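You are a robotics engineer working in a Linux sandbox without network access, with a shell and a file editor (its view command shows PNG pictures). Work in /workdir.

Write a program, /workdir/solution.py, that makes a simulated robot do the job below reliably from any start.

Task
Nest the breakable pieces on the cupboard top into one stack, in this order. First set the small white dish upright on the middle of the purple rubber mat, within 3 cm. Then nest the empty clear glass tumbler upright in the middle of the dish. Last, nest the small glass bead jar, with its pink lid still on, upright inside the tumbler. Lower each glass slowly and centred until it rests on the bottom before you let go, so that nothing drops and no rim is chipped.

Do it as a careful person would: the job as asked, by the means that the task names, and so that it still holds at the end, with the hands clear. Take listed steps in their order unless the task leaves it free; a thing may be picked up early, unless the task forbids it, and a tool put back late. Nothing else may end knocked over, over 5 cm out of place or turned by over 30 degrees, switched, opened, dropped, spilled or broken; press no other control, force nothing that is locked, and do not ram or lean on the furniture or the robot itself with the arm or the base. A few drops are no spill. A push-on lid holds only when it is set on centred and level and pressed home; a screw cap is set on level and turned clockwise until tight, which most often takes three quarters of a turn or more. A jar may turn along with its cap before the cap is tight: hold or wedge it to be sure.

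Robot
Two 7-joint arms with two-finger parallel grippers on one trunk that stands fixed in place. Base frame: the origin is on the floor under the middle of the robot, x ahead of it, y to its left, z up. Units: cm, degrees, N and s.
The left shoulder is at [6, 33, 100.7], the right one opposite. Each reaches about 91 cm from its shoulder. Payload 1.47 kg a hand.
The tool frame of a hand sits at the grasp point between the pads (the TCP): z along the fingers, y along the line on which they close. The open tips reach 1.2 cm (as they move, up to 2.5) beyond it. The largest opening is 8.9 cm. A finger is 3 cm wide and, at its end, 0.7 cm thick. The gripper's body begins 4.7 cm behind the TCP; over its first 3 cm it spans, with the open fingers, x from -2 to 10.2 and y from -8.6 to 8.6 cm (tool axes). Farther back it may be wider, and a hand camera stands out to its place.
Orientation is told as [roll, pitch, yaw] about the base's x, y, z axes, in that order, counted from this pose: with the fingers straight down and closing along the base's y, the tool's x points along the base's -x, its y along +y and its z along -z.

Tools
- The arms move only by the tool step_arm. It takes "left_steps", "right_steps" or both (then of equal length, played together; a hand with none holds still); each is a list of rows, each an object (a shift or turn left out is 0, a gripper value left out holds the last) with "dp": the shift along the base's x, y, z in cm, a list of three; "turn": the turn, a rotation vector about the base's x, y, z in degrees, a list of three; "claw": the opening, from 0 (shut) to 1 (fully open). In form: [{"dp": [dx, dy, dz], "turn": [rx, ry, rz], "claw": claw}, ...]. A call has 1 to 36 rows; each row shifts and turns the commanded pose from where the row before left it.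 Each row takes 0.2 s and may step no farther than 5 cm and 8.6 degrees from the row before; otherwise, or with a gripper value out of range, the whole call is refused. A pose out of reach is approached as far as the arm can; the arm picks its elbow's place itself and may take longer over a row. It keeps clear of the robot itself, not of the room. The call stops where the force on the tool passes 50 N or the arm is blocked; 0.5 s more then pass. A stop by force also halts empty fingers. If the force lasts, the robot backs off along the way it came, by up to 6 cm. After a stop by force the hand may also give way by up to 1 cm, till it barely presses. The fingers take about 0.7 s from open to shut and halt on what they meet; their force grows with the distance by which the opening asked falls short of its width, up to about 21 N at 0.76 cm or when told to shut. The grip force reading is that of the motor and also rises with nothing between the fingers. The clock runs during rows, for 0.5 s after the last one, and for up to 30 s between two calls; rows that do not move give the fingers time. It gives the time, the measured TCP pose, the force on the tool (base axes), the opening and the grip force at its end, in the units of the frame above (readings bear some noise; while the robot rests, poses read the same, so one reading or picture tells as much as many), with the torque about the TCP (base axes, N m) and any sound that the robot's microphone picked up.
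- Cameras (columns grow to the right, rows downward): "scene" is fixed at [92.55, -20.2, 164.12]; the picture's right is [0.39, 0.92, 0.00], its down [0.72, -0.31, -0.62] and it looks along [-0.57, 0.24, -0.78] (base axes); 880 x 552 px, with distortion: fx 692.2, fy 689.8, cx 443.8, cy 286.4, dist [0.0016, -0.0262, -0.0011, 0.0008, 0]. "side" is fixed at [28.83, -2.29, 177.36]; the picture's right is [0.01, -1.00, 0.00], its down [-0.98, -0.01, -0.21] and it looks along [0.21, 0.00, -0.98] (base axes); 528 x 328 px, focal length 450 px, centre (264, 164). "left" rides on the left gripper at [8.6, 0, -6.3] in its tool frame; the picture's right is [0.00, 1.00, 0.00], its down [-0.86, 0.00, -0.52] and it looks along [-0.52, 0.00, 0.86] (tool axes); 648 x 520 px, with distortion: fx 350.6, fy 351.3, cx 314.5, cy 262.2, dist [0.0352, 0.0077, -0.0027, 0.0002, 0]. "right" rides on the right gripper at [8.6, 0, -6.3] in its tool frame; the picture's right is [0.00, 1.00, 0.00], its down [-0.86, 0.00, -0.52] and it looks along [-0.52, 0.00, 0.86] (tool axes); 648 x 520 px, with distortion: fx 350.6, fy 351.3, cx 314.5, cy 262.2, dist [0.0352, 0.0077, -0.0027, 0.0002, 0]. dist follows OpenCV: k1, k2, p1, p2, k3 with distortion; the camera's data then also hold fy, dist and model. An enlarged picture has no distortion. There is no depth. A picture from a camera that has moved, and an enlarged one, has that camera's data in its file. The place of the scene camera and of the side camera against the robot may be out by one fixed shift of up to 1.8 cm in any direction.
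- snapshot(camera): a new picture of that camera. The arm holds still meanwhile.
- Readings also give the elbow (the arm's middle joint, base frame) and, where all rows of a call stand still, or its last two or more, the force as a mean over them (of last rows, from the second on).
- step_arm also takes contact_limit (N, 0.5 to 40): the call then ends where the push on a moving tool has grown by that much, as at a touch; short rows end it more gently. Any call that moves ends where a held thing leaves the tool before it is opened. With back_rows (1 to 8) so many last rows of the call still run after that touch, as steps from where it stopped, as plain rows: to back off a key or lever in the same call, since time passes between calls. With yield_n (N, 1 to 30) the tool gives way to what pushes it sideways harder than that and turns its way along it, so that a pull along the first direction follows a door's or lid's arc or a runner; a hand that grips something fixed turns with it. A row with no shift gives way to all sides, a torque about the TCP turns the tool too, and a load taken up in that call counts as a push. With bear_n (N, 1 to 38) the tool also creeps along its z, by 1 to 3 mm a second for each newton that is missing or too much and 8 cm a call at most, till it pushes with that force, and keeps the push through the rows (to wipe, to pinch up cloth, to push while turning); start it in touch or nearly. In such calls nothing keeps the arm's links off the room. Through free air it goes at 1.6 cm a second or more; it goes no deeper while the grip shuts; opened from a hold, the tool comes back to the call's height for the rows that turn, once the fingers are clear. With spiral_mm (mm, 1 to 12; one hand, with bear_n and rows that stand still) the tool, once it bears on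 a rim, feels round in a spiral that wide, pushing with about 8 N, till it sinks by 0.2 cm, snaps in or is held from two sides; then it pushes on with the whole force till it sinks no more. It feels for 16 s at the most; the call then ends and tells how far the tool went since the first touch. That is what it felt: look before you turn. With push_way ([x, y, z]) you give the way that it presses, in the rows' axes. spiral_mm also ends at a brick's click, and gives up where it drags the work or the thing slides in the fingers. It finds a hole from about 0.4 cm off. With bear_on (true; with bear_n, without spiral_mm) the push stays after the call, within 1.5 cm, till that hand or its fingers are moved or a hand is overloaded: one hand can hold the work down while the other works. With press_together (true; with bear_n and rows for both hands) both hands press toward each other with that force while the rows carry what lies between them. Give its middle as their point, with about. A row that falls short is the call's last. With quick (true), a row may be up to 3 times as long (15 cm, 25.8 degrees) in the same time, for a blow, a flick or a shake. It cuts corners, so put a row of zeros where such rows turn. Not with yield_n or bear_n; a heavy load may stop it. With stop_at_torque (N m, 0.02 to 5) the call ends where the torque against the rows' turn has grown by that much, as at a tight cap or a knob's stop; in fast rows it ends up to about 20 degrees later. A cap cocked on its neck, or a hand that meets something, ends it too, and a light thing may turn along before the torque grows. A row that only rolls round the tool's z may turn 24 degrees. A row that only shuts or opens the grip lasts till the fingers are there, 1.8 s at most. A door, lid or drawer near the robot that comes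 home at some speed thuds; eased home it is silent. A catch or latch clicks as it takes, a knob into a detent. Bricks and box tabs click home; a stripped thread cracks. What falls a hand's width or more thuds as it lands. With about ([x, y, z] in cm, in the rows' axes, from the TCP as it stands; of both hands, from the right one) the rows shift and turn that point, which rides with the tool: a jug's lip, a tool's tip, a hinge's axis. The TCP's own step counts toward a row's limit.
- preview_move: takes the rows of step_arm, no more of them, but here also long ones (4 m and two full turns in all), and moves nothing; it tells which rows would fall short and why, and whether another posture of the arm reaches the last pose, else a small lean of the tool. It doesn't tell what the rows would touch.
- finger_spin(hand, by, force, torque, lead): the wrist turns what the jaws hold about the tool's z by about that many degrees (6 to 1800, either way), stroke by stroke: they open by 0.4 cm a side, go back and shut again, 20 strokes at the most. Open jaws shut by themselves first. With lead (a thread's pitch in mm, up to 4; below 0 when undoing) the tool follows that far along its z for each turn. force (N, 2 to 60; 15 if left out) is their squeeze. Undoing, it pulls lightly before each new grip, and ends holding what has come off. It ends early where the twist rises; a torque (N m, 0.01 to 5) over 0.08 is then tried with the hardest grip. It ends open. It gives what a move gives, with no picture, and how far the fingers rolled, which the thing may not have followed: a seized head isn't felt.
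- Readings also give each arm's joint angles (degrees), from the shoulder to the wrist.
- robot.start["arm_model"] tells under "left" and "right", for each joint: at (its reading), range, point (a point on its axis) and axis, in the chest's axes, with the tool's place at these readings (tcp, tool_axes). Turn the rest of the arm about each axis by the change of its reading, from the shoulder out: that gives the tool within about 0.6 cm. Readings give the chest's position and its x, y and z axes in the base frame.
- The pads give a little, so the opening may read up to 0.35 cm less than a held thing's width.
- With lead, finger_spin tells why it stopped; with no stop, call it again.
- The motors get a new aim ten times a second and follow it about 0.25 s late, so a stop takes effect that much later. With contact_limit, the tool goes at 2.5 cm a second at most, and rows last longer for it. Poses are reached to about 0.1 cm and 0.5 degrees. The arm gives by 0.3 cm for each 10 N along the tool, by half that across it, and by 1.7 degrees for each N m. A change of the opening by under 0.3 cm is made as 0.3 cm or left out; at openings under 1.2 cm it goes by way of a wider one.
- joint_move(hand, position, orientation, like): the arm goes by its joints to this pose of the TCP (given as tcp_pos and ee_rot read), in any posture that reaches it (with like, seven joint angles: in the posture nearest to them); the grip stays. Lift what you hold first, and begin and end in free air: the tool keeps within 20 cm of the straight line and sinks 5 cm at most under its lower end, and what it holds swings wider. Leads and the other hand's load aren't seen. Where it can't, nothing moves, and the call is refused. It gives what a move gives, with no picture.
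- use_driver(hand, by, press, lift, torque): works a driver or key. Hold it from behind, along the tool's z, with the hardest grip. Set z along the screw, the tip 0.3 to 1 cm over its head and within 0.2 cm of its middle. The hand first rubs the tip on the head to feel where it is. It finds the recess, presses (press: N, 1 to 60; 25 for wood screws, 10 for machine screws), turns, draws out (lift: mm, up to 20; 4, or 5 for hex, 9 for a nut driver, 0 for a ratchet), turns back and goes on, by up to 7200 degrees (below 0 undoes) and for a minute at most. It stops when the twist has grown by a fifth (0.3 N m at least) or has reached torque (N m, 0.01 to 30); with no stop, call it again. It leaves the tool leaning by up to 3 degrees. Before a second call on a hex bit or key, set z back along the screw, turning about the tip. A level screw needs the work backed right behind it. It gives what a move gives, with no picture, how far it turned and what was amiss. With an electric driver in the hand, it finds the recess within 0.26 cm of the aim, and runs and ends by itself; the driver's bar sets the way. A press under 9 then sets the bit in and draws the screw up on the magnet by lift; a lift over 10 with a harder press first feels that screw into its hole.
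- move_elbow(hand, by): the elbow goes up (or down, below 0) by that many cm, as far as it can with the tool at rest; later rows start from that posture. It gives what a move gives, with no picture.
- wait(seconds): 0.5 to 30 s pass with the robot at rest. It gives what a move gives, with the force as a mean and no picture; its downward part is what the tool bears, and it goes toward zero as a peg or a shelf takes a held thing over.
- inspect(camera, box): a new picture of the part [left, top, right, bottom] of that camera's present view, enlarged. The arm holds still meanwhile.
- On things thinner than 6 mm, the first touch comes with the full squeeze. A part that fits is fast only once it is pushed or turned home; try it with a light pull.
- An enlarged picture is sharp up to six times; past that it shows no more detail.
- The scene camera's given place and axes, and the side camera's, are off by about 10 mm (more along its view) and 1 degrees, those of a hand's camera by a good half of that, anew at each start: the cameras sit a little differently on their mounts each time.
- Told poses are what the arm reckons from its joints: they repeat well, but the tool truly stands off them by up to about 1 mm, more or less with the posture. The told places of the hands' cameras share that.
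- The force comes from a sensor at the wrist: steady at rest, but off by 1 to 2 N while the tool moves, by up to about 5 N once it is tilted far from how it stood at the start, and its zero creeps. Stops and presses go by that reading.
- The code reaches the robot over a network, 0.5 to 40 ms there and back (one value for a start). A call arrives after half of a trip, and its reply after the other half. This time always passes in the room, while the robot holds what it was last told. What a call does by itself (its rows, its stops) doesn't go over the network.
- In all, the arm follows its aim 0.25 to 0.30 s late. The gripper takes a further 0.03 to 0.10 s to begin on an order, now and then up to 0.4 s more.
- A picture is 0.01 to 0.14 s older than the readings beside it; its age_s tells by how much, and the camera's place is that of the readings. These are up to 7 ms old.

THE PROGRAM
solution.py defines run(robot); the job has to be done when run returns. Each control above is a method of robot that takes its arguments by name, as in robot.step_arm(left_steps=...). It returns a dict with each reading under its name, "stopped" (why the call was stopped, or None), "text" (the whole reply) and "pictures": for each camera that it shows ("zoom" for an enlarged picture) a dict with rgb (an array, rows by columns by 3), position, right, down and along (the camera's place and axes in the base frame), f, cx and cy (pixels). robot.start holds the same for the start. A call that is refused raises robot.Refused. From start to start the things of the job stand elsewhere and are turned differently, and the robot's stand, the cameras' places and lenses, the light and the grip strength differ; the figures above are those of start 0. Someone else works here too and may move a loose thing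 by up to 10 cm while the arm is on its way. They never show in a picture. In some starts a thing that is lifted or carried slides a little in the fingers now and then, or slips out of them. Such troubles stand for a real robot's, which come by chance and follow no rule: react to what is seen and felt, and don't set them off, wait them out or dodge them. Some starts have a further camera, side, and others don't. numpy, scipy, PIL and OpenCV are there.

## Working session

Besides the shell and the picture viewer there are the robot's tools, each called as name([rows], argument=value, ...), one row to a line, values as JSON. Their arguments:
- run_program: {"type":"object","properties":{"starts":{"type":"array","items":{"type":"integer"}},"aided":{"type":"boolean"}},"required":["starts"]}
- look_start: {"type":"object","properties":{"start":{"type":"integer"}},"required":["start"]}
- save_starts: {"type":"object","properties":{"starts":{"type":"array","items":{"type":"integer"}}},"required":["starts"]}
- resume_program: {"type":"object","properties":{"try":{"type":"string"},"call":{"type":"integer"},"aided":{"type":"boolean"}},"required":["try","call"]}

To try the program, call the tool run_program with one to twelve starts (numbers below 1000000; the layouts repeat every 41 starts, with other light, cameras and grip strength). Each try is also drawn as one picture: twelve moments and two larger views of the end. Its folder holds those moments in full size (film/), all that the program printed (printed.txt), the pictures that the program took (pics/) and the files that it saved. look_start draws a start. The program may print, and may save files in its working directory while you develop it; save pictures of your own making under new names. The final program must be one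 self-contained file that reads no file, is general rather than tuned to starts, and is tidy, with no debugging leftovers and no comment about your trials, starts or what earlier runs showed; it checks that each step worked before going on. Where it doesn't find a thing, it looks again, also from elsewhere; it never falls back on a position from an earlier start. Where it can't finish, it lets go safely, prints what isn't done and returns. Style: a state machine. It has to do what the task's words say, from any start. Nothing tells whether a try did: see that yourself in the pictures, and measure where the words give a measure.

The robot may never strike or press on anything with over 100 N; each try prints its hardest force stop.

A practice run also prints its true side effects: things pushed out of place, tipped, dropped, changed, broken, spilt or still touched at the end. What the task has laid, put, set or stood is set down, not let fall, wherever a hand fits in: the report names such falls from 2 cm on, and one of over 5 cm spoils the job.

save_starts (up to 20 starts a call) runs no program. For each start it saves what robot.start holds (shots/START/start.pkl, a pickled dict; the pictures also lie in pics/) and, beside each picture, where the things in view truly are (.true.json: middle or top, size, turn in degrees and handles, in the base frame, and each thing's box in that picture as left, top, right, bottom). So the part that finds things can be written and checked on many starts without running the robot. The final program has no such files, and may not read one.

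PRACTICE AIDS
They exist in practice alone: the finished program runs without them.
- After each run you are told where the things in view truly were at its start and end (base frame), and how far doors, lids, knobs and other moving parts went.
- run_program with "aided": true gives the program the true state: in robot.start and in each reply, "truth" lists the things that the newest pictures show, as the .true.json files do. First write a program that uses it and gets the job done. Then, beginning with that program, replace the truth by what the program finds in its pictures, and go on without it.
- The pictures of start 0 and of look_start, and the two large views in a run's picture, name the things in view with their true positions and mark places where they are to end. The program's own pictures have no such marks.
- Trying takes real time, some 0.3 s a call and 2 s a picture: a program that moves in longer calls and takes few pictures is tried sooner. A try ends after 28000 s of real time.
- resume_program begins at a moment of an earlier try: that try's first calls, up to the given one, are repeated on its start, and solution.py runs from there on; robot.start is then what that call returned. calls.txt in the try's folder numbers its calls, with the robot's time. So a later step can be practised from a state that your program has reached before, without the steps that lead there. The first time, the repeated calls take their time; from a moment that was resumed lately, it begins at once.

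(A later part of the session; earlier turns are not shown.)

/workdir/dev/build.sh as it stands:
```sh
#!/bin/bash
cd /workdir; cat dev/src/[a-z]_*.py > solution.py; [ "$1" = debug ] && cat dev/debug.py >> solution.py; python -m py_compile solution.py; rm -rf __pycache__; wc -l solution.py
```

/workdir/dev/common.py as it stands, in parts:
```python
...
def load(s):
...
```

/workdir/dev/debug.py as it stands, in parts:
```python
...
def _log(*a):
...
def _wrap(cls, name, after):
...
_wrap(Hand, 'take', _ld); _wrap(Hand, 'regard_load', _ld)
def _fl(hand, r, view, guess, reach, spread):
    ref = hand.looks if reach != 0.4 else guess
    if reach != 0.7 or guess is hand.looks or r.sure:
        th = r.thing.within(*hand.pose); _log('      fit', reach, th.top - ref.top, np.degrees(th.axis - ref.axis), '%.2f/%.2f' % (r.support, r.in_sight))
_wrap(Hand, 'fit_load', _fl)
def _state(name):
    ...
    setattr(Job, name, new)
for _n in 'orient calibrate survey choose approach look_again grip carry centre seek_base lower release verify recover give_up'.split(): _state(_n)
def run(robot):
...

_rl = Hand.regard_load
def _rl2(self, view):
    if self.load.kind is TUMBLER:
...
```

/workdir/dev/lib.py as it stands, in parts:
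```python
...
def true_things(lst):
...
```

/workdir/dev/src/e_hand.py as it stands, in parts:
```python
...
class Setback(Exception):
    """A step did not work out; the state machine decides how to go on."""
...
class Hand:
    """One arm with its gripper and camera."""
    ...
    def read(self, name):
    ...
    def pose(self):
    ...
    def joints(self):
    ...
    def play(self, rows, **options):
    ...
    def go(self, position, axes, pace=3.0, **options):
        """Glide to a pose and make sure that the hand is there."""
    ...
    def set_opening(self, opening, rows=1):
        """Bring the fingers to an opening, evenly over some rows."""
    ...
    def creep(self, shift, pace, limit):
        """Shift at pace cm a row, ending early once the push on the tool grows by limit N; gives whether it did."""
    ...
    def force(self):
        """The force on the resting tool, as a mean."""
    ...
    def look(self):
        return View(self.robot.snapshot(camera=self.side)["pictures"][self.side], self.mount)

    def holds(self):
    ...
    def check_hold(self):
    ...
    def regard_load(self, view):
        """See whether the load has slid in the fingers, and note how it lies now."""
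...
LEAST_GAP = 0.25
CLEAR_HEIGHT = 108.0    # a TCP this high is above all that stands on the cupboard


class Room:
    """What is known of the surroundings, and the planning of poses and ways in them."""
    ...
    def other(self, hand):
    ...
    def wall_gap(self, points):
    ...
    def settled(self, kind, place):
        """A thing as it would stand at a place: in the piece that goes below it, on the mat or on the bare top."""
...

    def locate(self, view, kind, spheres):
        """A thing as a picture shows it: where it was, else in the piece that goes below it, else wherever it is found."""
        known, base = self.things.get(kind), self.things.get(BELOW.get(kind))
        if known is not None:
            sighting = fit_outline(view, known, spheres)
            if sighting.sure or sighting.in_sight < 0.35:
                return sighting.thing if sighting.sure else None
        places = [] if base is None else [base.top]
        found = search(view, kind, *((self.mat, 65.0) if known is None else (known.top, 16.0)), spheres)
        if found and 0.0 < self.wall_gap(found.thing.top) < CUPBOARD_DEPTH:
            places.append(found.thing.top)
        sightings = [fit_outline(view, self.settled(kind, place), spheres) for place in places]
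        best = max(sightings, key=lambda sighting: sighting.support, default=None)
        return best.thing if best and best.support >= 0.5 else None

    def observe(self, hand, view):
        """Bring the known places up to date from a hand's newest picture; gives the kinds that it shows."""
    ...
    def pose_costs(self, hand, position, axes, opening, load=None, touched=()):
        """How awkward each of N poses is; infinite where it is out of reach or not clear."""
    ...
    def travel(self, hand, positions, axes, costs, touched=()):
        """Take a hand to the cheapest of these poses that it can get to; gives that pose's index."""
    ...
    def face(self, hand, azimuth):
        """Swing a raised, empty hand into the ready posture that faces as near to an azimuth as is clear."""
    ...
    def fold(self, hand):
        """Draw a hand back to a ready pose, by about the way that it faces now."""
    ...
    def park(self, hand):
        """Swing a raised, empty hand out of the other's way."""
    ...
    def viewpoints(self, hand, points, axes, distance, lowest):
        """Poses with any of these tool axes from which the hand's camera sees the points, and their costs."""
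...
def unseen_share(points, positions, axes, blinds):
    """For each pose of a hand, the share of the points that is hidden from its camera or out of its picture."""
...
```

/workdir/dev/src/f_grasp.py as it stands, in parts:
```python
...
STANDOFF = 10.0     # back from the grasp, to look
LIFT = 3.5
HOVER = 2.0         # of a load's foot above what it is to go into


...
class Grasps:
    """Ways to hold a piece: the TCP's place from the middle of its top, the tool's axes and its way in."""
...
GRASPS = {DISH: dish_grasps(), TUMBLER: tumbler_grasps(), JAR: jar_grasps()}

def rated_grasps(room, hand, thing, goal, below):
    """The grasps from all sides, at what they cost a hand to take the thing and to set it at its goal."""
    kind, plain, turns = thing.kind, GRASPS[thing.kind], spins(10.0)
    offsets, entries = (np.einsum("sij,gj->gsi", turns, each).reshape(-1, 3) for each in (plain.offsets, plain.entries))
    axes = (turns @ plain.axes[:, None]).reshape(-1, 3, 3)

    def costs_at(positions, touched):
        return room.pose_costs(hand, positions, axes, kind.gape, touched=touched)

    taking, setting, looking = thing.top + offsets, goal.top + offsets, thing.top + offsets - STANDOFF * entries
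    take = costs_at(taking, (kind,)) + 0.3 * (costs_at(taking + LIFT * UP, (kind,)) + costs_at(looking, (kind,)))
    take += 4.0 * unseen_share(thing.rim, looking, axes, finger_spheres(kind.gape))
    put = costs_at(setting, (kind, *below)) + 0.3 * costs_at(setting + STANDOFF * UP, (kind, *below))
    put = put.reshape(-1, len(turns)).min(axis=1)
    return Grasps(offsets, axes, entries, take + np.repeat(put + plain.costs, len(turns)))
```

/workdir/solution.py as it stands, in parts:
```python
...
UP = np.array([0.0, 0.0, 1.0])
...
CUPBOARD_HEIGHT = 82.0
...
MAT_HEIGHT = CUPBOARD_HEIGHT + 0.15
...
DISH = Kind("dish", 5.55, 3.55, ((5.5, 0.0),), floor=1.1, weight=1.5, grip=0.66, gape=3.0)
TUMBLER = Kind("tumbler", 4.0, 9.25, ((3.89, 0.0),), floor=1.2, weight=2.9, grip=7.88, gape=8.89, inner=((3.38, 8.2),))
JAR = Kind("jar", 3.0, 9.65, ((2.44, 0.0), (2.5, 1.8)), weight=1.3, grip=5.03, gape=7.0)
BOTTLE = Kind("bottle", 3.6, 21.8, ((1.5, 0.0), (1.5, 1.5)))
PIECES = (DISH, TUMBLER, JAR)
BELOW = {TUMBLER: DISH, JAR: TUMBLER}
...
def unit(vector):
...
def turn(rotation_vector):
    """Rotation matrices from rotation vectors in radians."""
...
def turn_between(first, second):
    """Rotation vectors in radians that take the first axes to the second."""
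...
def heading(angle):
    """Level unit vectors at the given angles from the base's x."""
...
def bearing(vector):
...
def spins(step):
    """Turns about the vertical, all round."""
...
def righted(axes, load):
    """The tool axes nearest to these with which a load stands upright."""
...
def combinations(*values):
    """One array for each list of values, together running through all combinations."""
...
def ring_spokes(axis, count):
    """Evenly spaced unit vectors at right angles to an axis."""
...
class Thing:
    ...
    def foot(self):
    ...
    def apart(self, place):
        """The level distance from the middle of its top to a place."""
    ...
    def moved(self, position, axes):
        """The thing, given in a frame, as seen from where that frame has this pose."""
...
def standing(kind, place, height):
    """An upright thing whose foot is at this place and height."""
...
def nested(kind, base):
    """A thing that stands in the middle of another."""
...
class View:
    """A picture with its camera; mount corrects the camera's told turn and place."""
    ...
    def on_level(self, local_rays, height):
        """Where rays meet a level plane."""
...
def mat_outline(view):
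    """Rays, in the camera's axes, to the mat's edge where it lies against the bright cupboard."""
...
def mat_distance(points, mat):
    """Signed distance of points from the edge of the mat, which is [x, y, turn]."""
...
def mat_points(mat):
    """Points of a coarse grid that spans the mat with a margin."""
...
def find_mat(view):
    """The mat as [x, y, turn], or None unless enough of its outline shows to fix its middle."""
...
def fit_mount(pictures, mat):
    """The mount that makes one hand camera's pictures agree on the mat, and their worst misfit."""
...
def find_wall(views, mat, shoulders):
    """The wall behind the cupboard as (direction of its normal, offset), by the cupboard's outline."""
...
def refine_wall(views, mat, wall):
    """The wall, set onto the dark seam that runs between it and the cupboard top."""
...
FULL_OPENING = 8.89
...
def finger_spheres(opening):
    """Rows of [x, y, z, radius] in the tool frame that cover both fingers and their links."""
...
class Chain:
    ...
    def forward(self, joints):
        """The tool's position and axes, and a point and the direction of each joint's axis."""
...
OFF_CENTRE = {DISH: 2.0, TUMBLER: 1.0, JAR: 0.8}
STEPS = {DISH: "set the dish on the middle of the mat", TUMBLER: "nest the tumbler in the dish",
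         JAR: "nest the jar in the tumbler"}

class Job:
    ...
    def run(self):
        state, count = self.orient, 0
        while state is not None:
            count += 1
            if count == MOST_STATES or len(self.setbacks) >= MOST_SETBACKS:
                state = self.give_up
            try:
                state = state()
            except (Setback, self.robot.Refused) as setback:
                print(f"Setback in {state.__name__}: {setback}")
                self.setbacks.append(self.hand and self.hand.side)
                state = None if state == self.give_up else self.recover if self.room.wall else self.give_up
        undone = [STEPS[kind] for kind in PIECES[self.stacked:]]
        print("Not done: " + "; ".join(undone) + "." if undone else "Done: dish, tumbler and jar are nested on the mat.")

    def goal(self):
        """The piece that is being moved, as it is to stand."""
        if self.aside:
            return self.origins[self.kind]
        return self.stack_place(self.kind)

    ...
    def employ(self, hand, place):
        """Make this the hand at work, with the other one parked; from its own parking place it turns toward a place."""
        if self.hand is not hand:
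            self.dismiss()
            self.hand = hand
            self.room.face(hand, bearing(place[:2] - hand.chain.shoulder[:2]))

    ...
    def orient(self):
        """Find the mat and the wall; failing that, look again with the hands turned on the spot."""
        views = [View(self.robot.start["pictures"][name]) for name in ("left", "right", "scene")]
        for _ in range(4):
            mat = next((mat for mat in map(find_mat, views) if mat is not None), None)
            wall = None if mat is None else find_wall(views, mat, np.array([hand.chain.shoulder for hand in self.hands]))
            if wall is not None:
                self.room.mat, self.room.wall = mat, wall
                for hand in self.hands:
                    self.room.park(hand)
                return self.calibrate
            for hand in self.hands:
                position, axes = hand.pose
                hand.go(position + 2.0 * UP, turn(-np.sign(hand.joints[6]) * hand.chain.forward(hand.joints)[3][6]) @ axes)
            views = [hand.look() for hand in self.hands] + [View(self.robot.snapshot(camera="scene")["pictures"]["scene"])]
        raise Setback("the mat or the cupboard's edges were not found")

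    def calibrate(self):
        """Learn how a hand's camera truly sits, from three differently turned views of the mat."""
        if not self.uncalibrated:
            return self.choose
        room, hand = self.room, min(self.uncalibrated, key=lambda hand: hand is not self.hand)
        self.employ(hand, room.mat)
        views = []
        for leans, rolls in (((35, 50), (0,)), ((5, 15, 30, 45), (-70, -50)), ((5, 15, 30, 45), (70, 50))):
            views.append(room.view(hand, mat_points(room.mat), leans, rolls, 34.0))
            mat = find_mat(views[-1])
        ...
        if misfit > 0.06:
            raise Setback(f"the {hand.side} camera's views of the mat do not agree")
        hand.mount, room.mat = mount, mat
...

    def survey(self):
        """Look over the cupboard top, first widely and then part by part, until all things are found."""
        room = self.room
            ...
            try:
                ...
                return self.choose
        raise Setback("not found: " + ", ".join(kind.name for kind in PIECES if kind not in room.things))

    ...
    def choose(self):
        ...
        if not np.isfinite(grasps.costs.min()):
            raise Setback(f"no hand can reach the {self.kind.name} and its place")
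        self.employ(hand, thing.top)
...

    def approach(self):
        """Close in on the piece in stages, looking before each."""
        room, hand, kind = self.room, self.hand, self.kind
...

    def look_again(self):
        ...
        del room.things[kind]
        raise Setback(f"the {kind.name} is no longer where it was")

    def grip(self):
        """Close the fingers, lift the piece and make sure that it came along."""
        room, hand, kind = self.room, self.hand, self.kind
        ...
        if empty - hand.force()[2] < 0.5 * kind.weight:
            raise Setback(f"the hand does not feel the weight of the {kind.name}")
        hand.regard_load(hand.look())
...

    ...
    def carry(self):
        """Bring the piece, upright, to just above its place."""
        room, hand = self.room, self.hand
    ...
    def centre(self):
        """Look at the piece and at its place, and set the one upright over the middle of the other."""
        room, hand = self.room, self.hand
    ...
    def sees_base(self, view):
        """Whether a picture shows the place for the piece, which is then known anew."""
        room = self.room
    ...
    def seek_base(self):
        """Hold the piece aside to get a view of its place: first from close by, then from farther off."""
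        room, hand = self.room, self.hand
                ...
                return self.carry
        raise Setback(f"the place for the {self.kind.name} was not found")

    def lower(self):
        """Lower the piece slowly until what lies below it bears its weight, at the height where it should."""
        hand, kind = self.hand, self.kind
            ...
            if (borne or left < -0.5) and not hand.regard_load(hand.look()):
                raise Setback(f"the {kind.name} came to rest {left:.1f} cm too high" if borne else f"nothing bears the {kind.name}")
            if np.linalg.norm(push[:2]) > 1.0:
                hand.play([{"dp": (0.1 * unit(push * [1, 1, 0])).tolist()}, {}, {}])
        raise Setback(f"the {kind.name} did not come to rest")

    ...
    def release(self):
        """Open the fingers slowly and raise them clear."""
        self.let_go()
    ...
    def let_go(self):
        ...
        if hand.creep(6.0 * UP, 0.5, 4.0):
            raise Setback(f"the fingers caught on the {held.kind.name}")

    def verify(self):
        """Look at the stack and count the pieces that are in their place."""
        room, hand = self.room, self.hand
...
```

```bash
cd /workdir/dev; cat > src/g_job.py <<'E'
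# ---------------------------------------------------------------- the state machine

MOST_STATES = 130
MOST_SETBACKS = 12
MOST_RETRIES = 4    # with one grip
OFF_CENTRE = {DISH: 2.0, TUMBLER: 1.0, JAR: 1.0}
STEPS = {DISH: "set the dish on the middle of the mat", TUMBLER: "nest the tumbler in the dish",
         JAR: "nest the jar in the tumbler"}

# Stances (leans, rolls) of a hand that looks down on the cupboard.
CALIBRATING = (((35, 50), (0,)), ((5, 15, 30, 45), (-70, -50)), ((5, 15, 30, 45), (70, 50)))
SURVEYING = (((25, 35, 45, 55, 65), (0,)),)
CHECKING = (((15, 30, 45), (-30, 0, 30)), ((15, 30, 45), (-70, -50)), ((15, 30, 45), (70, 50)))


class Job:
    """Each state is a method that gives the next state, or None to finish; a Setback leads to recover."""

    def __init__(self, robot):
        readings = dict(robot.start)
        self.robot = robot
        self.hands = [Hand(robot, side, readings) for side in ("left", "right")]
        self.room = Room(self.hands)
        self.uncalibrated = list(self.hands)
        self.stacked = 0        # pieces that were seen in their place
        self.origins = {}       # where each thing was first seen
        self.setbacks = []      # the side of the hand that met each one
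        self.tried = []         # poses of the grasps so far
        self.hand = None        # the hand that is out of its parking place
        self.kind = None        # the piece that is being moved
        self.grasp = None       # its offset, axes and entry
        self.retries = 0        # setbacks since it was gripped
        self.aside = False      # whether it goes back to its origin instead of into the stack
        self.base_seen = False  # whether its place was seen since the hand last set out for it

    def run(self):
        state = self.orient
        for _ in range(MOST_STATES):
            try:
                state = state()
            except (Setback, self.robot.Refused) as setback:
                print(f"Setback in {state.__name__}: {setback}")
                self.setbacks.append(self.hand and self.hand.side)
                state = self.recover
            if state is None:
                break
        self.finish()

    def goal(self):
        """The piece that is being moved, as it is to stand."""
        return self.origins[self.kind] if self.aside else self.stack_place(self.kind)

    def stack_place(self, kind):
        return standing(kind, self.room.mat, MAT_HEIGHT) if kind is DISH else nested(kind, self.room.things[BELOW[kind]])

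    def count_stacked(self):
        for count, kind in enumerate(PIECES):
            thing = self.room.things.get(kind)
            if thing is None or thing.apart(self.stack_place(kind).top) > OFF_CENTRE[kind]:
                return count
        return len(PIECES)

    def employ(self, hand, place):
        """Make this the hand at work, with the other one parked; from its own parking place it turns toward a place."""
        if self.hand is not hand:
            self.dismiss()
            self.hand = hand
            self.room.face(hand, bearing(place[:2] - hand.chain.shoulder[:2]))

    def dismiss(self):
        if self.hand is not None:
            self.room.fold(self.hand)
            self.room.park(self.hand)
            self.hand = None

    def nearest_hand(self, place):
        return min(self.hands, key=lambda hand: np.linalg.norm(place[:2] - hand.chain.shoulder[:2])
                   + 15.0 * self.setbacks.count(hand.side) - 10.0 * (hand is self.hand))

    # ------------------------------------------------------------ getting to know the place

    def orient(self):
        """Find the mat and the wall; failing that, look again with the hands turned on the spot."""
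        views = [View(self.robot.start["pictures"][name]) for name in ("left", "right", "scene")]
        for _ in range(4):
            mat = next((mat for mat in map(find_mat, views) if mat is not None), None)
            wall = None if mat is None else find_wall(views, mat, np.array([hand.chain.shoulder for hand in self.hands]))
            if wall is not None:
                self.room.mat, self.room.wall = mat, wall
                for hand in self.hands:
                    self.room.park(hand)
                return self.calibrate
            for hand in self.hands:
                position, axes = hand.pose
                hand.go(position + 2.0 * UP, turn(-np.sign(hand.joints[6]) * hand.chain.forward(hand.joints)[3][6]) @ axes)
            views = [hand.look() for hand in self.hands] + [View(self.robot.snapshot(camera="scene")["pictures"]["scene"])]
        raise Setback("the mat or the cupboard's edges were not found")

    def calibrate(self):
        """Learn how a hand's camera truly sits, from differently turned views of the mat."""
        if not self.uncalibrated:
            return self.choose
        room, hand = self.room, min(self.uncalibrated, key=lambda hand: hand is not self.hand)
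        self.employ(hand, room.mat)
        pictures = [view.picture for view in room.views(hand, mat_points(room.mat), CALIBRATING) if room.sees_mat(view)]
        if len(pictures) < 2:
            raise Setback(f"the {hand.side} camera got too few views of the mat")
        mount, mat, misfit = fit_mount(pictures, room.mat)
        if misfit > 0.06:
            raise Setback(f"the {hand.side} camera's views of the mat do not agree")
        hand.mount, room.mat = mount, mat
        self.uncalibrated.remove(hand)
        room.wall = refine_wall([View(picture, mount) for picture in pictures], mat, room.wall)
        return self.calibrate

    def survey(self):
        """Look over the cupboard top, first widely and then part by part, until all things are found."""
        room = self.room
        back, along = heading(room.wall[0]), heading(room.wall[0] - 90.0)
        middle = np.append(room.mat[:2], CUPBOARD_HEIGHT + 8.0)
        wide = [(23.0, shift, 22.0, 48.0) for shift in (20.0, 40.0, -5.0)]
        close = [(gap, shift, 13.0, 34.0) for shift in (25.0, 45.0, 5.0, -15.0) for gap in (34.0, 14.0)]
        for number, (gap, shift, half, distance) in enumerate(wide + close):
            centre = middle + (room.wall_gap(middle) - gap) * back + shift * along
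            points = centre + half * combinations((-1, 0, 1), (-1, 0, 1)).T @ [along, back]
            hand = self.nearest_hand(centre)
            self.employ(hand, centre)
            for view in room.views(hand, points, SURVEYING, distance):
                room.observe(hand, view)
            if all(kind in room.things for kind in PIECES) and (BOTTLE in room.things or number >= 1):
                return self.choose
        raise Setback("not found: " + ", ".join(kind.name for kind in PIECES if kind not in room.things))

    # ------------------------------------------------------------ taking a piece

    def choose(self):
        """Pick the next piece; one that stands in it or on its place is put back first."""
        room = self.room
        if any(kind not in room.things for kind in PIECES):
            return self.survey
        self.origins = {**room.things, **self.origins}
        self.stacked = self.count_stacked()
        if self.stacked == len(PIECES):
            return None
        due = PIECES[self.stacked]
        places = room.things[due].top, self.stack_place(due).top
        in_the_way = [kind for kind in PIECES[self.stacked + 1:]
                      if min(room.things[kind].apart(place) for place in places) < kind.radius + due.radius - 0.5]
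        self.kind, self.aside = ([due] + in_the_way)[-1], bool(in_the_way)
        return self.reach

    def reach(self):
        """Pick a hand and a grasp, and bring the hand to where it looks along that grasp."""
        room, thing = self.room, self.room.things[self.kind]
        self.dismiss()
        rated = {hand: rated_grasps(room, hand, thing, self.goal(), self.tried) for hand in self.hands}
        hand = min(rated, key=lambda hand: rated[hand].costs.min() + self.setbacks.count(hand.side))
        grasps = rated[hand]
        if not np.isfinite(grasps.costs.min()):
            raise Setback(f"no hand can reach the {self.kind.name} and its place")
        self.employ(hand, thing.top)
        hand.set_opening(self.kind.gape)
        index = room.travel(hand, thing.top + grasps.offsets - STANDOFF * grasps.entries, grasps.axes, grasps.costs)
        self.grasp = grasps.offsets[index], grasps.axes[index], grasps.entries[index]
        self.tried.append((thing.top + grasps.offsets[index], grasps.axes[index]))
        return self.approach

    def approach(self):
        """Close in on the piece in stages, looking before each."""
        room, hand, kind = self.room, self.hand, self.kind
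        offset, axes, entry = self.grasp
        for back, tolerance in ((0.55 * STANDOFF, 1.5), (0.0, 0.6)):
            before = room.things[kind]
            seen = kind in room.observe(hand, hand.look())
            if not seen or room.things[kind].apart(before.top) > tolerance:
                print(f"The {kind.name} does not show where it was; planning anew.")
                hand.creep(-2.0 * entry, 0.5, 4.0)
                return self.choose if seen else self.look_again
            hand.go(room.things[kind].top + offset - back * entry, axes, 0.8, contact_limit=4.0)
        return self.grip

    def look_again(self):
        """Look from above at the surroundings of a piece that may not be where it was."""
        room, hand, kind = self.room, self.hand, self.kind
        hand.set_opening(FULL_OPENING)
        views = room.views(hand, room.things[kind].top + 11.0 * ring_spokes(UP, 8), CHECKING)
        if any(kind in room.observe(hand, view) for view in views):
            return self.choose
        del room.things[kind]
        raise Setback(f"the {kind.name} is no longer where it was")

    def grip(self):
        """Close the fingers, lift the piece and make sure that it came along."""
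        room, hand, kind = self.room, self.hand, self.kind
        empty = hand.force()[2]
        hand.set_opening(kind.grip - 1.0, rows=5)
        hand.take(room.things[kind])
        self.retries, self.base_seen = 0, False
        position, axes = hand.pose
        hand.go(position + room.headroom(room.things.pop(kind)) * UP, axes, 0.8)
        if empty - hand.force()[2] < 0.5 * kind.weight:
            raise Setback(f"the hand does not feel the weight of the {kind.name}")
        hand.regard_load(hand.look())
        return self.carry

    # ------------------------------------------------------------ setting it down

    def carry(self):
        """Bring the piece, upright, to just above its place."""
        room, hand, goal = self.room, self.hand, self.goal()
        axes = spins(10.0) @ righted(hand.pose[1], hand.load)
        setting = goal.top - axes @ hand.load.top
        hovering = setting + room.headroom(goal) * UP
        costs = sum(room.pose_costs(hand, positions, axes, self.kind.gape, touched=room.holders(goal))
                    for positions in (setting, hovering))
        room.travel(hand, hovering, axes, costs)
        return self.centre

    def centre(self):
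        """Look at the piece and at its place, and set the one upright over the middle of the other."""
        hand = self.hand
        before, view = self.goal(), hand.look()
        hand.regard_load(view)
        if not (self.sees_base(view) or self.base_seen):
            return self.seek_base
        if not self.aside and self.count_stacked() < PIECES.index(self.kind):
            print(f"The stack is out of place; putting the {self.kind.name} back.")
            self.aside = True
        position, axes = self.setting_pose()
        if self.goal().apart(before.top) > 1.5 or np.linalg.norm(turn_between(hand.pose[1], axes)) > 0.15:
            return self.carry
        hand.go(position + self.room.headroom(self.goal()) * UP, axes, 0.5)
        return self.lower

    def setting_pose(self):
        axes = righted(self.hand.pose[1], self.hand.load)
        return self.goal().top - axes @ self.hand.load.top, axes

    def height_left(self):
        return self.hand.pose[0][2] - self.setting_pose()[0][2]

    def sees_base(self, view):
        """Whether a picture shows the place for the piece, which is then known anew."""
        seen = self.room.observe(self.hand, view)
        return self.aside or (self.room.sees_mat(view) if self.kind is DISH else BELOW[self.kind] in seen)

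    def seek_base(self):
        """Hold the piece aside to get a view of its place: first from close by, then from farther off."""
        room, hand = self.room, self.hand
        lowest = hand.pose[0][2] - 0.5
        for distance, margin in ((22.0, 0.0), (30.0, 6.0), (38.0, 10.0)):
            points = mat_points(room.mat) if self.kind is DISH else room.things[BELOW[self.kind]].rim
            points = points + margin * unit(points - points.mean(axis=0) + 1e-6)
            axes = turn(np.radians([[0.0], [-30.0], [30.0]]) * UP) @ hand.pose[1]
            room.travel(hand, *room.viewpoints(hand, points, axes, distance, lowest))
            if self.sees_base(hand.look()):
                self.base_seen = True
                return self.carry
        raise Setback(f"the place for the {self.kind.name} was not found")

    def lower(self):
        """Lower the piece slowly until what lies below it bears its weight, at the height where it should."""
        hand, kind = self.hand, self.kind
        free = hand.force()
        for _ in range(8):
            left = self.height_left()
            if not (left > 0.7 and hand.creep(-(left - 0.5) * UP, 0.2, 2.5)):
                hand.creep(-(self.height_left() + 0.55) * UP, 0.05, 1.5)
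            for _ in range(3):
                hand.play([{"dp": [0.0, 0.0, -0.04]}] * 2 + [{}] * 2)
                push, left = hand.force() - free, self.height_left()
                if push[2] > kind.weight:
                    break
            hand.check_hold()
            borne = push[2] > 0.7 * kind.weight
            if borne and left < (2.0 if self.aside else 0.45):
                return self.release
            if (borne or left < -0.5) and not hand.regard_load(hand.look()):
                raise Setback(f"the {kind.name} came to rest {left:.1f} cm too high" if borne else f"nothing bears the {kind.name}")
            if np.linalg.norm(push[:2]) > 1.0:
                hand.play([{"dp": (0.1 * unit(push * [1, 1, 0])).tolist()}, {}, {}])
        raise Setback(f"the {kind.name} did not come to rest")

    def release(self):
        """Open the fingers slowly and raise them clear."""
        hand = self.hand
        held, hand.load = hand.load.moved(*hand.pose), None
        self.room.things[held.kind] = self.room.settled(held.kind, held.top)
        hand.set_opening(held.kind.gape, rows=5)
        if hand.creep(6.0 * UP, 0.5, 4.0):
            raise Setback(f"the fingers caught on the {held.kind.name}")
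        return self.verify

    def verify(self):
        """Look at the stack and count the pieces that are in their place."""
        room, hand = self.room, self.hand
        hand.set_opening(FULL_OPENING)
        wanted, seen, mat_seen = set(PIECES[:PIECES.index(self.kind) + 1]), set(), False
        for view in room.views(hand, mat_points(room.mat), CHECKING):
            mat_seen |= room.sees_mat(view)
            seen |= room.observe(hand, view)
            if mat_seen and wanted <= seen:
                break
        for kind in wanted - seen:
            del room.things[kind]
        self.stacked = self.count_stacked()
        if self.stacked < len(wanted) and not self.aside:
            raise Setback(f"the {PIECES[self.stacked].name} was not seen in its place")
        return self.choose

    # ------------------------------------------------------------ when things go wrong, and the end

    def recover(self):
        """Get the hand clear and look again."""
        hand = self.hand
        if hand is not None and hand.holds():
            self.retries += 1
            return self.retry if self.retries <= MOST_RETRIES else None
        if self.room.wall is None or len(self.setbacks) >= MOST_SETBACKS:
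            return None
        if hand is None:
            return self.calibrate
        if hand.load is not None:
            self.release()
        elif self.kind is not None and hand.pose[0][2] < CLEAR_HEIGHT - 10.0:
            hand.set_opening(max(self.kind.gape, hand.opening), rows=3)
            hand.creep(6.0 * UP, 0.5, 6.0)
        return self.look_again if self.kind in self.room.things else self.calibrate

    def retry(self):
        """Raise the piece that is still held; it is tried once more, and after that put back to be taken anew."""
        hand = self.hand
        hand.creep(max(self.room.headroom(hand.load.moved(*hand.pose)), 0.0) * UP, 0.3, 6.0)
        self.aside, self.base_seen = self.aside or self.retries > 1, False
        return self.carry

    def finish(self):
        """Set a piece that is still held down on what is under it, draw the hand back and report."""
        hand = self.hand
        try:
            if hand is not None and hand.holds():
                hand.creep((CUPBOARD_HEIGHT - 2.0 - hand.load.moved(*hand.pose).foot[2]) * UP, 0.15, 2.5)
            if hand is not None and hand.load is not None:
                self.release()
            self.dismiss()
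        except (Setback, self.robot.Refused) as setback:
            print(f"The hand was not drawn back: {setback}")
        undone = [STEPS[kind] for kind in PIECES[self.stacked:]]
        print("Not done: " + "; ".join(undone) + "." if undone else "Done: dish, tumbler and jar are nested on the mat.")


def run(robot):
    Job(robot).run()
E
python - <<'E'
def sub(p,a,b):
    s=open(p).read(); assert s.count(a)==1,(p,a,s.count(a)); open(p,'w').write(s.replace(a,b))
e='src/e_hand.py'; f='src/f_grasp.py'
sub(e,'''CLEAR_HEIGHT = 108.0    # a TCP this high is above all that stands on the cupboard
''','''CLEAR_HEIGHT = 108.0    # a TCP this high is above all that stands on the cupboard
LIFT = 3.5              # of a carried piece's foot above the cupboard top
HOVER = 2.0             # and above the rim that it is to go into
''')
sub(f,'''LIFT = 3.5
HOVER = 2.0         # of a load's foot above what it is to go into
''','')
sub(e,'''    def locate(self, view, kind, spheres):''','''    def holders(self, thing):
        """The kinds of the pieces that a piece stands in, or hangs over."""
        lower = PIECES[:PIECES.index(thing.kind)]
        return tuple(kind for kind in lower if kind in self.things and self.things[kind].apart(thing.top) < kind.radius)

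    def headroom(self, thing):
        """How far a piece has to rise to be clear of the cupboard top and of the pieces that it stands in."""
        return max([self.things[kind].top[2] + HOVER for kind in self.holders(thing)] + [CUPBOARD_HEIGHT + LIFT]) - thing.foot[2]

    def sees_mat(self, view):
        """Whether a picture shows the mat: enough of it to find it anew, or a part where it was."""
        mat, edge = find_mat(view), view.on_level(mat_outline(view), MAT_HEIGHT)
        self.mat = self.mat if mat is None else mat
        return len(edge) > 0 and np.mean(np.abs(mat_distance(edge, self.mat)) < 0.7) > 0.5

    def locate(self, view, kind, spheres):''')
s=open(f).read(); i=s.index('def rated_grasps')
s=s[:i]+'''def rated_grasps(room, hand, thing, goal, tried):
    """The grasps from all sides, at what they cost a hand to take the thing and to set it at its goal.

    Grasps near a pose that has been tried before cost more.
    """
    kind, plain, turns = thing.kind, GRASPS[thing.kind], spins(10.0)
    offsets, entries = (np.einsum("sij,gj->gsi", turns, each).reshape(-1, 3) for each in (plain.offsets, plain.entries))
    axes = (turns @ plain.axes[:, None]).reshape(-1, 3, 3)

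    def costs_at(piece, shift=0.0):
        return room.pose_costs(hand, piece.top + offsets + shift, axes, kind.gape, touched=(kind, *room.holders(piece)))

    take = costs_at(thing) + 0.3 * (costs_at(thing, room.headroom(thing) * UP) + costs_at(thing, -STANDOFF * entries))
    take += 4.0 * unseen_share(thing.rim, thing.top + offsets - STANDOFF * entries, axes, finger_spheres(kind.gape))
    for old_position, old_axes in tried:
        near = np.linalg.norm(thing.top + offsets - old_position, axis=-1) < 3.0
        take += 1.5 * near * (np.linalg.norm(turn_between(old_axes, axes), axis=-1) < 0.5)
    put = (costs_at(goal) + 0.3 * costs_at(goal, STANDOFF * UP)).reshape(-1, len(turns)).min(axis=1)
    return Grasps(offsets, axes, entries, take + np.repeat(put + plain.costs, len(turns)))


'''
open(f,'w').write(s)
d='debug.py'
s=open(d).read()
s=s[:s.index('\n_rl = Hand.regard_load')]
i=s.index('def _fl('); j=s.index("_wrap(Hand, 'fit_load'")
s=s[:i]+'''def _fl(hand, r, view, guess):
    if guess is hand.looks:
        _log('      fit', r.thing.top - guess.top, np.degrees(r.thing.axis - guess.axis), '%.2f/%.2f' % (r.support, r.in_sight))
'''+s[j:]
s=s.replace("choose approach","choose reach approach").replace("recover give_up","recover retry finish")
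open(d,'w').write(s)
E
cat > t_apart.py <<'E'
from lib import *
import os
R=[]
for d in sorted(glob.glob('../shots/*')):
    T={}
    for f in glob.glob(d+'/**/*.true.json',recursive=True):
        j=json.load(open(f)); j=j if isinstance(j,list) else j.get('things',j)
        for t in j: T[t['name']]=t
    if not R: print(T.keys())
    th=true_things(T.values()); m=[t for n,t in T.items() if 'mat' in n]
    if all(k in th for k in PIECES) and m:
        mc=np.array(m[0].get('centre') or m[0].get('top'))
        R.append([th[DISH].apart(th[TUMBLER].top),th[DISH].apart(th[JAR].top),th[TUMBLER].apart(th[JAR].top)]+[th[k].apart(mc) for k in PIECES])
print(len(R),np.min(R,axis=0))
E
python t_apart.py; ./build.sh debug; python -m pyflakes ../solution.py 2>&1 | head
```

```text
dict_keys(['small white dish', 'purple embossing mat', 'tumbler', 'bead jar'])
41 [17.08 13.85 10.37 14.93 14.25 14.26]
1509 solution.py
python3.13: No module named pyflakes
```

run_program(starts=[49,62,78,70,75,47,74,58], aided=true)

```text
start 49: the program ran to its end; ended at 236 s after 152 calls; force stops 0; side effects: none; picture: runs/017_start49/film.png
truly, at the start (base frame, cm): small white dish middle [65.3, 13.0, 83.8], turned -139.0 degrees; purple embossing mat middle [38.3, 12.2, 82.1], turned -101.0 degrees; tumbler middle [44.0, 26.9, 86.6], turned -96.0 degrees; bead jar middle [71.8, 46.6, 86.6], turned -69.0 degrees
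truly, at the end (base frame, cm): small white dish middle [38.1, 12.3, 83.9], turned -139.0 degrees; purple embossing mat middle [38.3, 12.2, 82.1], turned -101.0 degrees; tumbler middle [38.1, 12.3, 87.9], turned -96.0 degrees; bead jar middle [38.2, 12.3, 89.1], turned -70.0 degrees; bead jar lid middle [38.3, 12.3, 93.4], turned -70.0 degrees; lid middle [84.0, 42.0, 103.0], turned -90.0 degrees
truly, parts that move: left paper cupboard door turns from 0 (shut) to 108 (open) degrees: 0 at the start, 0 to 0 on the way, 0 at the end
Done: dish, tumbler and jar are nested on the mat.

start 62: the program ran to its end; ended at 261 s after 164 calls; force stops 0; side effects: none; picture: runs/017_start62/film.png
truly, at the start (base frame, cm): small white dish middle [67.4, -12.4, 83.8], turned -10.0 degrees; purple embossing mat middle [46.2, 3.5, 82.1], turned -71.0 degrees; tumbler middle [58.1, 20.2, 86.6], turned 64.0 degrees; bead jar middle [76.9, 17.7, 86.6], turned -70.0 degrees
truly, at the end (base frame, cm): small white dish middle [46.3, 3.4, 83.9], turned -10.0 degrees; purple embossing mat middle [46.2, 3.5, 82.1], turned -71.0 degrees; tumbler middle [46.3, 3.4, 87.9], turned 64.0 degrees; bead jar middle [46.3, 3.4, 89.2], turned -70.0 degrees; bead jar lid middle [46.3, 3.4, 93.4], turned -70.0 degrees
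The dish does not show where it was; planning anew.
Done: dish, tumbler and jar are nested on the mat.

start 78: the program ran to its end; ended at 302 s after 190 calls; force stops 0; side effects: none; picture: runs/017_start78/film.png
truly, at the start (base frame, cm): small white dish middle [73.8, -13.8, 83.8], turned -64.0 degrees; purple embossing mat middle [51.1, -4.0, 82.1], turned -150.0 degrees; tumbler middle [61.2, 9.8, 86.6], turned -137.0 degrees; bead jar middle [86.3, 0.5, 86.6], turned -173.0 degrees
truly, at the end (base frame, cm): small white dish middle [50.9, -4.4, 83.9], turned -71.0 degrees; purple embossing mat middle [51.1, -4.0, 82.1], turned -151.0 degrees; tumbler middle [50.9, -4.4, 87.9], turned -136.0 degrees; bead jar middle [51.0, -4.5, 89.2], turned 146.0 degrees; bead jar lid middle [51.0, -4.5, 93.4], turned 146.0 degrees
Setback in grip: the dish does not lie between the fingers as it should
Setback in grip: the dish does not lie between the fingers as it should
The dish has slid in the fingers.
Done: dish, tumbler and jar are nested on the mat.

start 70: the program ran to its end; ended at 226 s after 145 calls; force stops 0; side effects: none; picture: runs/017_start70/film.png
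truly, at the start (base frame, cm): small white dish middle [27.8, -64.4, 83.8], turned 140.0 degrees; purple embossing mat middle [34.7, -28.8, 82.1], turned 37.0 degrees; tumbler middle [59.5, -44.0, 86.6], turned 163.0 degrees; bead jar middle [65.4, -63.5, 86.6], turned -45.0 degrees
truly, at the end (base frame, cm): small white dish middle [34.8, -28.9, 83.9], turned 140.0 degrees; purple embossing mat middle [34.7, -28.8, 82.1], turned 37.0 degrees; tumbler middle [34.8, -28.9, 87.9], turned 163.0 degrees; bead jar middle [34.8, -28.9, 89.2], turned -105.0 degrees; bead jar lid middle [34.8, -28.9, 93.4], turned -105.0 degrees; lid middle [62.0, -74.0, 103.0], turned 180.0 degrees; crumpled paper ball middle [55.8, -68.0, 83.2], turned 180.0 degrees
Done: dish, tumbler and jar are nested on the mat.

start 75: the program ran to its end; ended at 236 s after 149 calls; force stops 0; side effects: none; picture: runs/017_start75/film.png
truly, at the start (base frame, cm): small white dish middle [72.4, 13.8, 83.8], turned -8.0 degrees; purple embossing mat middle [41.1, 18.8, 82.1], turned -10.0 degrees; tumbler middle [42.2, 38.5, 86.6], turned 159.0 degrees; bead jar middle [68.9, 52.0, 86.6], turned -168.0 degrees
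truly, at the end (base frame, cm): small white dish middle [41.2, 18.7, 83.9], turned -8.0 degrees; purple embossing mat middle [41.1, 18.8, 82.1], turned -10.0 degrees; tumbler middle [41.2, 18.7, 87.9], turned 159.0 degrees; bead jar middle [41.2, 18.5, 89.2], turned -168.0 degrees; bead jar lid middle [41.2, 18.5, 93.4], turned -168.0 degrees
Done: dish, tumbler and jar are nested on the mat.

start 47: the program ran to its end; ended at 239 s after 146 calls; force stops 0; side effects: none; picture: runs/017_start47/film.png
truly, at the start (base frame, cm): small white dish middle [75.7, -9.0, 83.8], turned 69.0 degrees; purple embossing mat middle [56.7, 6.0, 82.1], turned 149.0 degrees; tumbler middle [78.1, 18.0, 86.6], turned 103.0 degrees; bead jar middle [93.9, -15.8, 86.6], turned 50.0 degrees
truly, at the end (base frame, cm): small white dish middle [56.6, 6.0, 83.9], turned 69.0 degrees; purple embossing mat middle [56.7, 6.0, 82.1], turned 149.0 degrees; tumbler middle [56.6, 6.0, 87.9], turned 103.0 degrees; bead jar middle [56.7, 5.9, 89.2], turned 30.0 degrees; bead jar lid middle [56.7, 5.9, 93.4], turned 30.0 degrees
truly, parts that move: left paper cupboard door turns from 0 (shut) to 108 (open) degrees: 0 at the start, 0 to 0 on the way, 0 at the end
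Done: dish, tumbler and jar are nested on the mat.

start 74: the program ran to its end; ended at 233 s after 146 calls; force stops 0; side effects: none; picture: runs/017_start74/film.png
truly, at the start (base frame, cm): small white dish middle [77.6, -32.2, 83.8], turned -5.0 degrees; purple embossing mat middle [55.2, -11.3, 82.1], turned -105.0 degrees; tumbler middle [87.8, 1.4, 86.6], turned 107.0 degrees; bead jar middle [78.3, -7.8, 86.6], turned 151.0 degrees
truly, at the end (base frame, cm): small white dish middle [55.2, -11.4, 83.9], turned -5.0 degrees; purple embossing mat middle [55.2, -11.3, 82.1], turned -105.0 degrees; tumbler middle [55.2, -11.4, 87.9], turned 106.0 degrees; bead jar middle [55.2, -11.3, 89.2], turned 151.0 degrees; bead jar lid middle [55.2, -11.3, 93.4], turned 151.0 degrees
truly, parts that move: left paper cupboard door turns from 0 (shut) to 108 (open) degrees: 0 at the start, 0 to 0 on the way, 0 at the end
Done: dish, tumbler and jar are nested on the mat.

start 58: the program ran to its end; ended at 240 s after 148 calls; force stops 0; side effects: none; picture: runs/017_start58/film.png
truly, at the start (base frame, cm): small white dish middle [78.7, -15.5, 83.8], turned -113.0 degrees; purple embossing mat middle [55.2, 13.7, 82.1], turned 28.0 degrees; tumbler middle [78.0, 29.4, 86.6], turned -34.0 degrees; bead jar middle [82.2, 7.4, 86.6], turned 8.0 degrees
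truly, at the end (base frame, cm): small white dish middle [55.0, 13.4, 83.9], turned -111.0 degrees; purple embossing mat middle [55.2, 13.7, 82.1], turned 28.0 degrees; tumbler middle [55.0, 13.4, 87.9], turned -34.0 degrees; bead jar middle [54.9, 13.5, 89.1], turned 9.0 degrees; bead jar lid middle [54.9, 13.6, 93.4], turned 9.0 degrees
truly, parts that move: left paper cupboard door turns from 0 (shut) to 108 (open) degrees: 0 at the start, 0 to 0 on the way, 0 at the end
Done: dish, tumbler and jar are nested on the mat.
```

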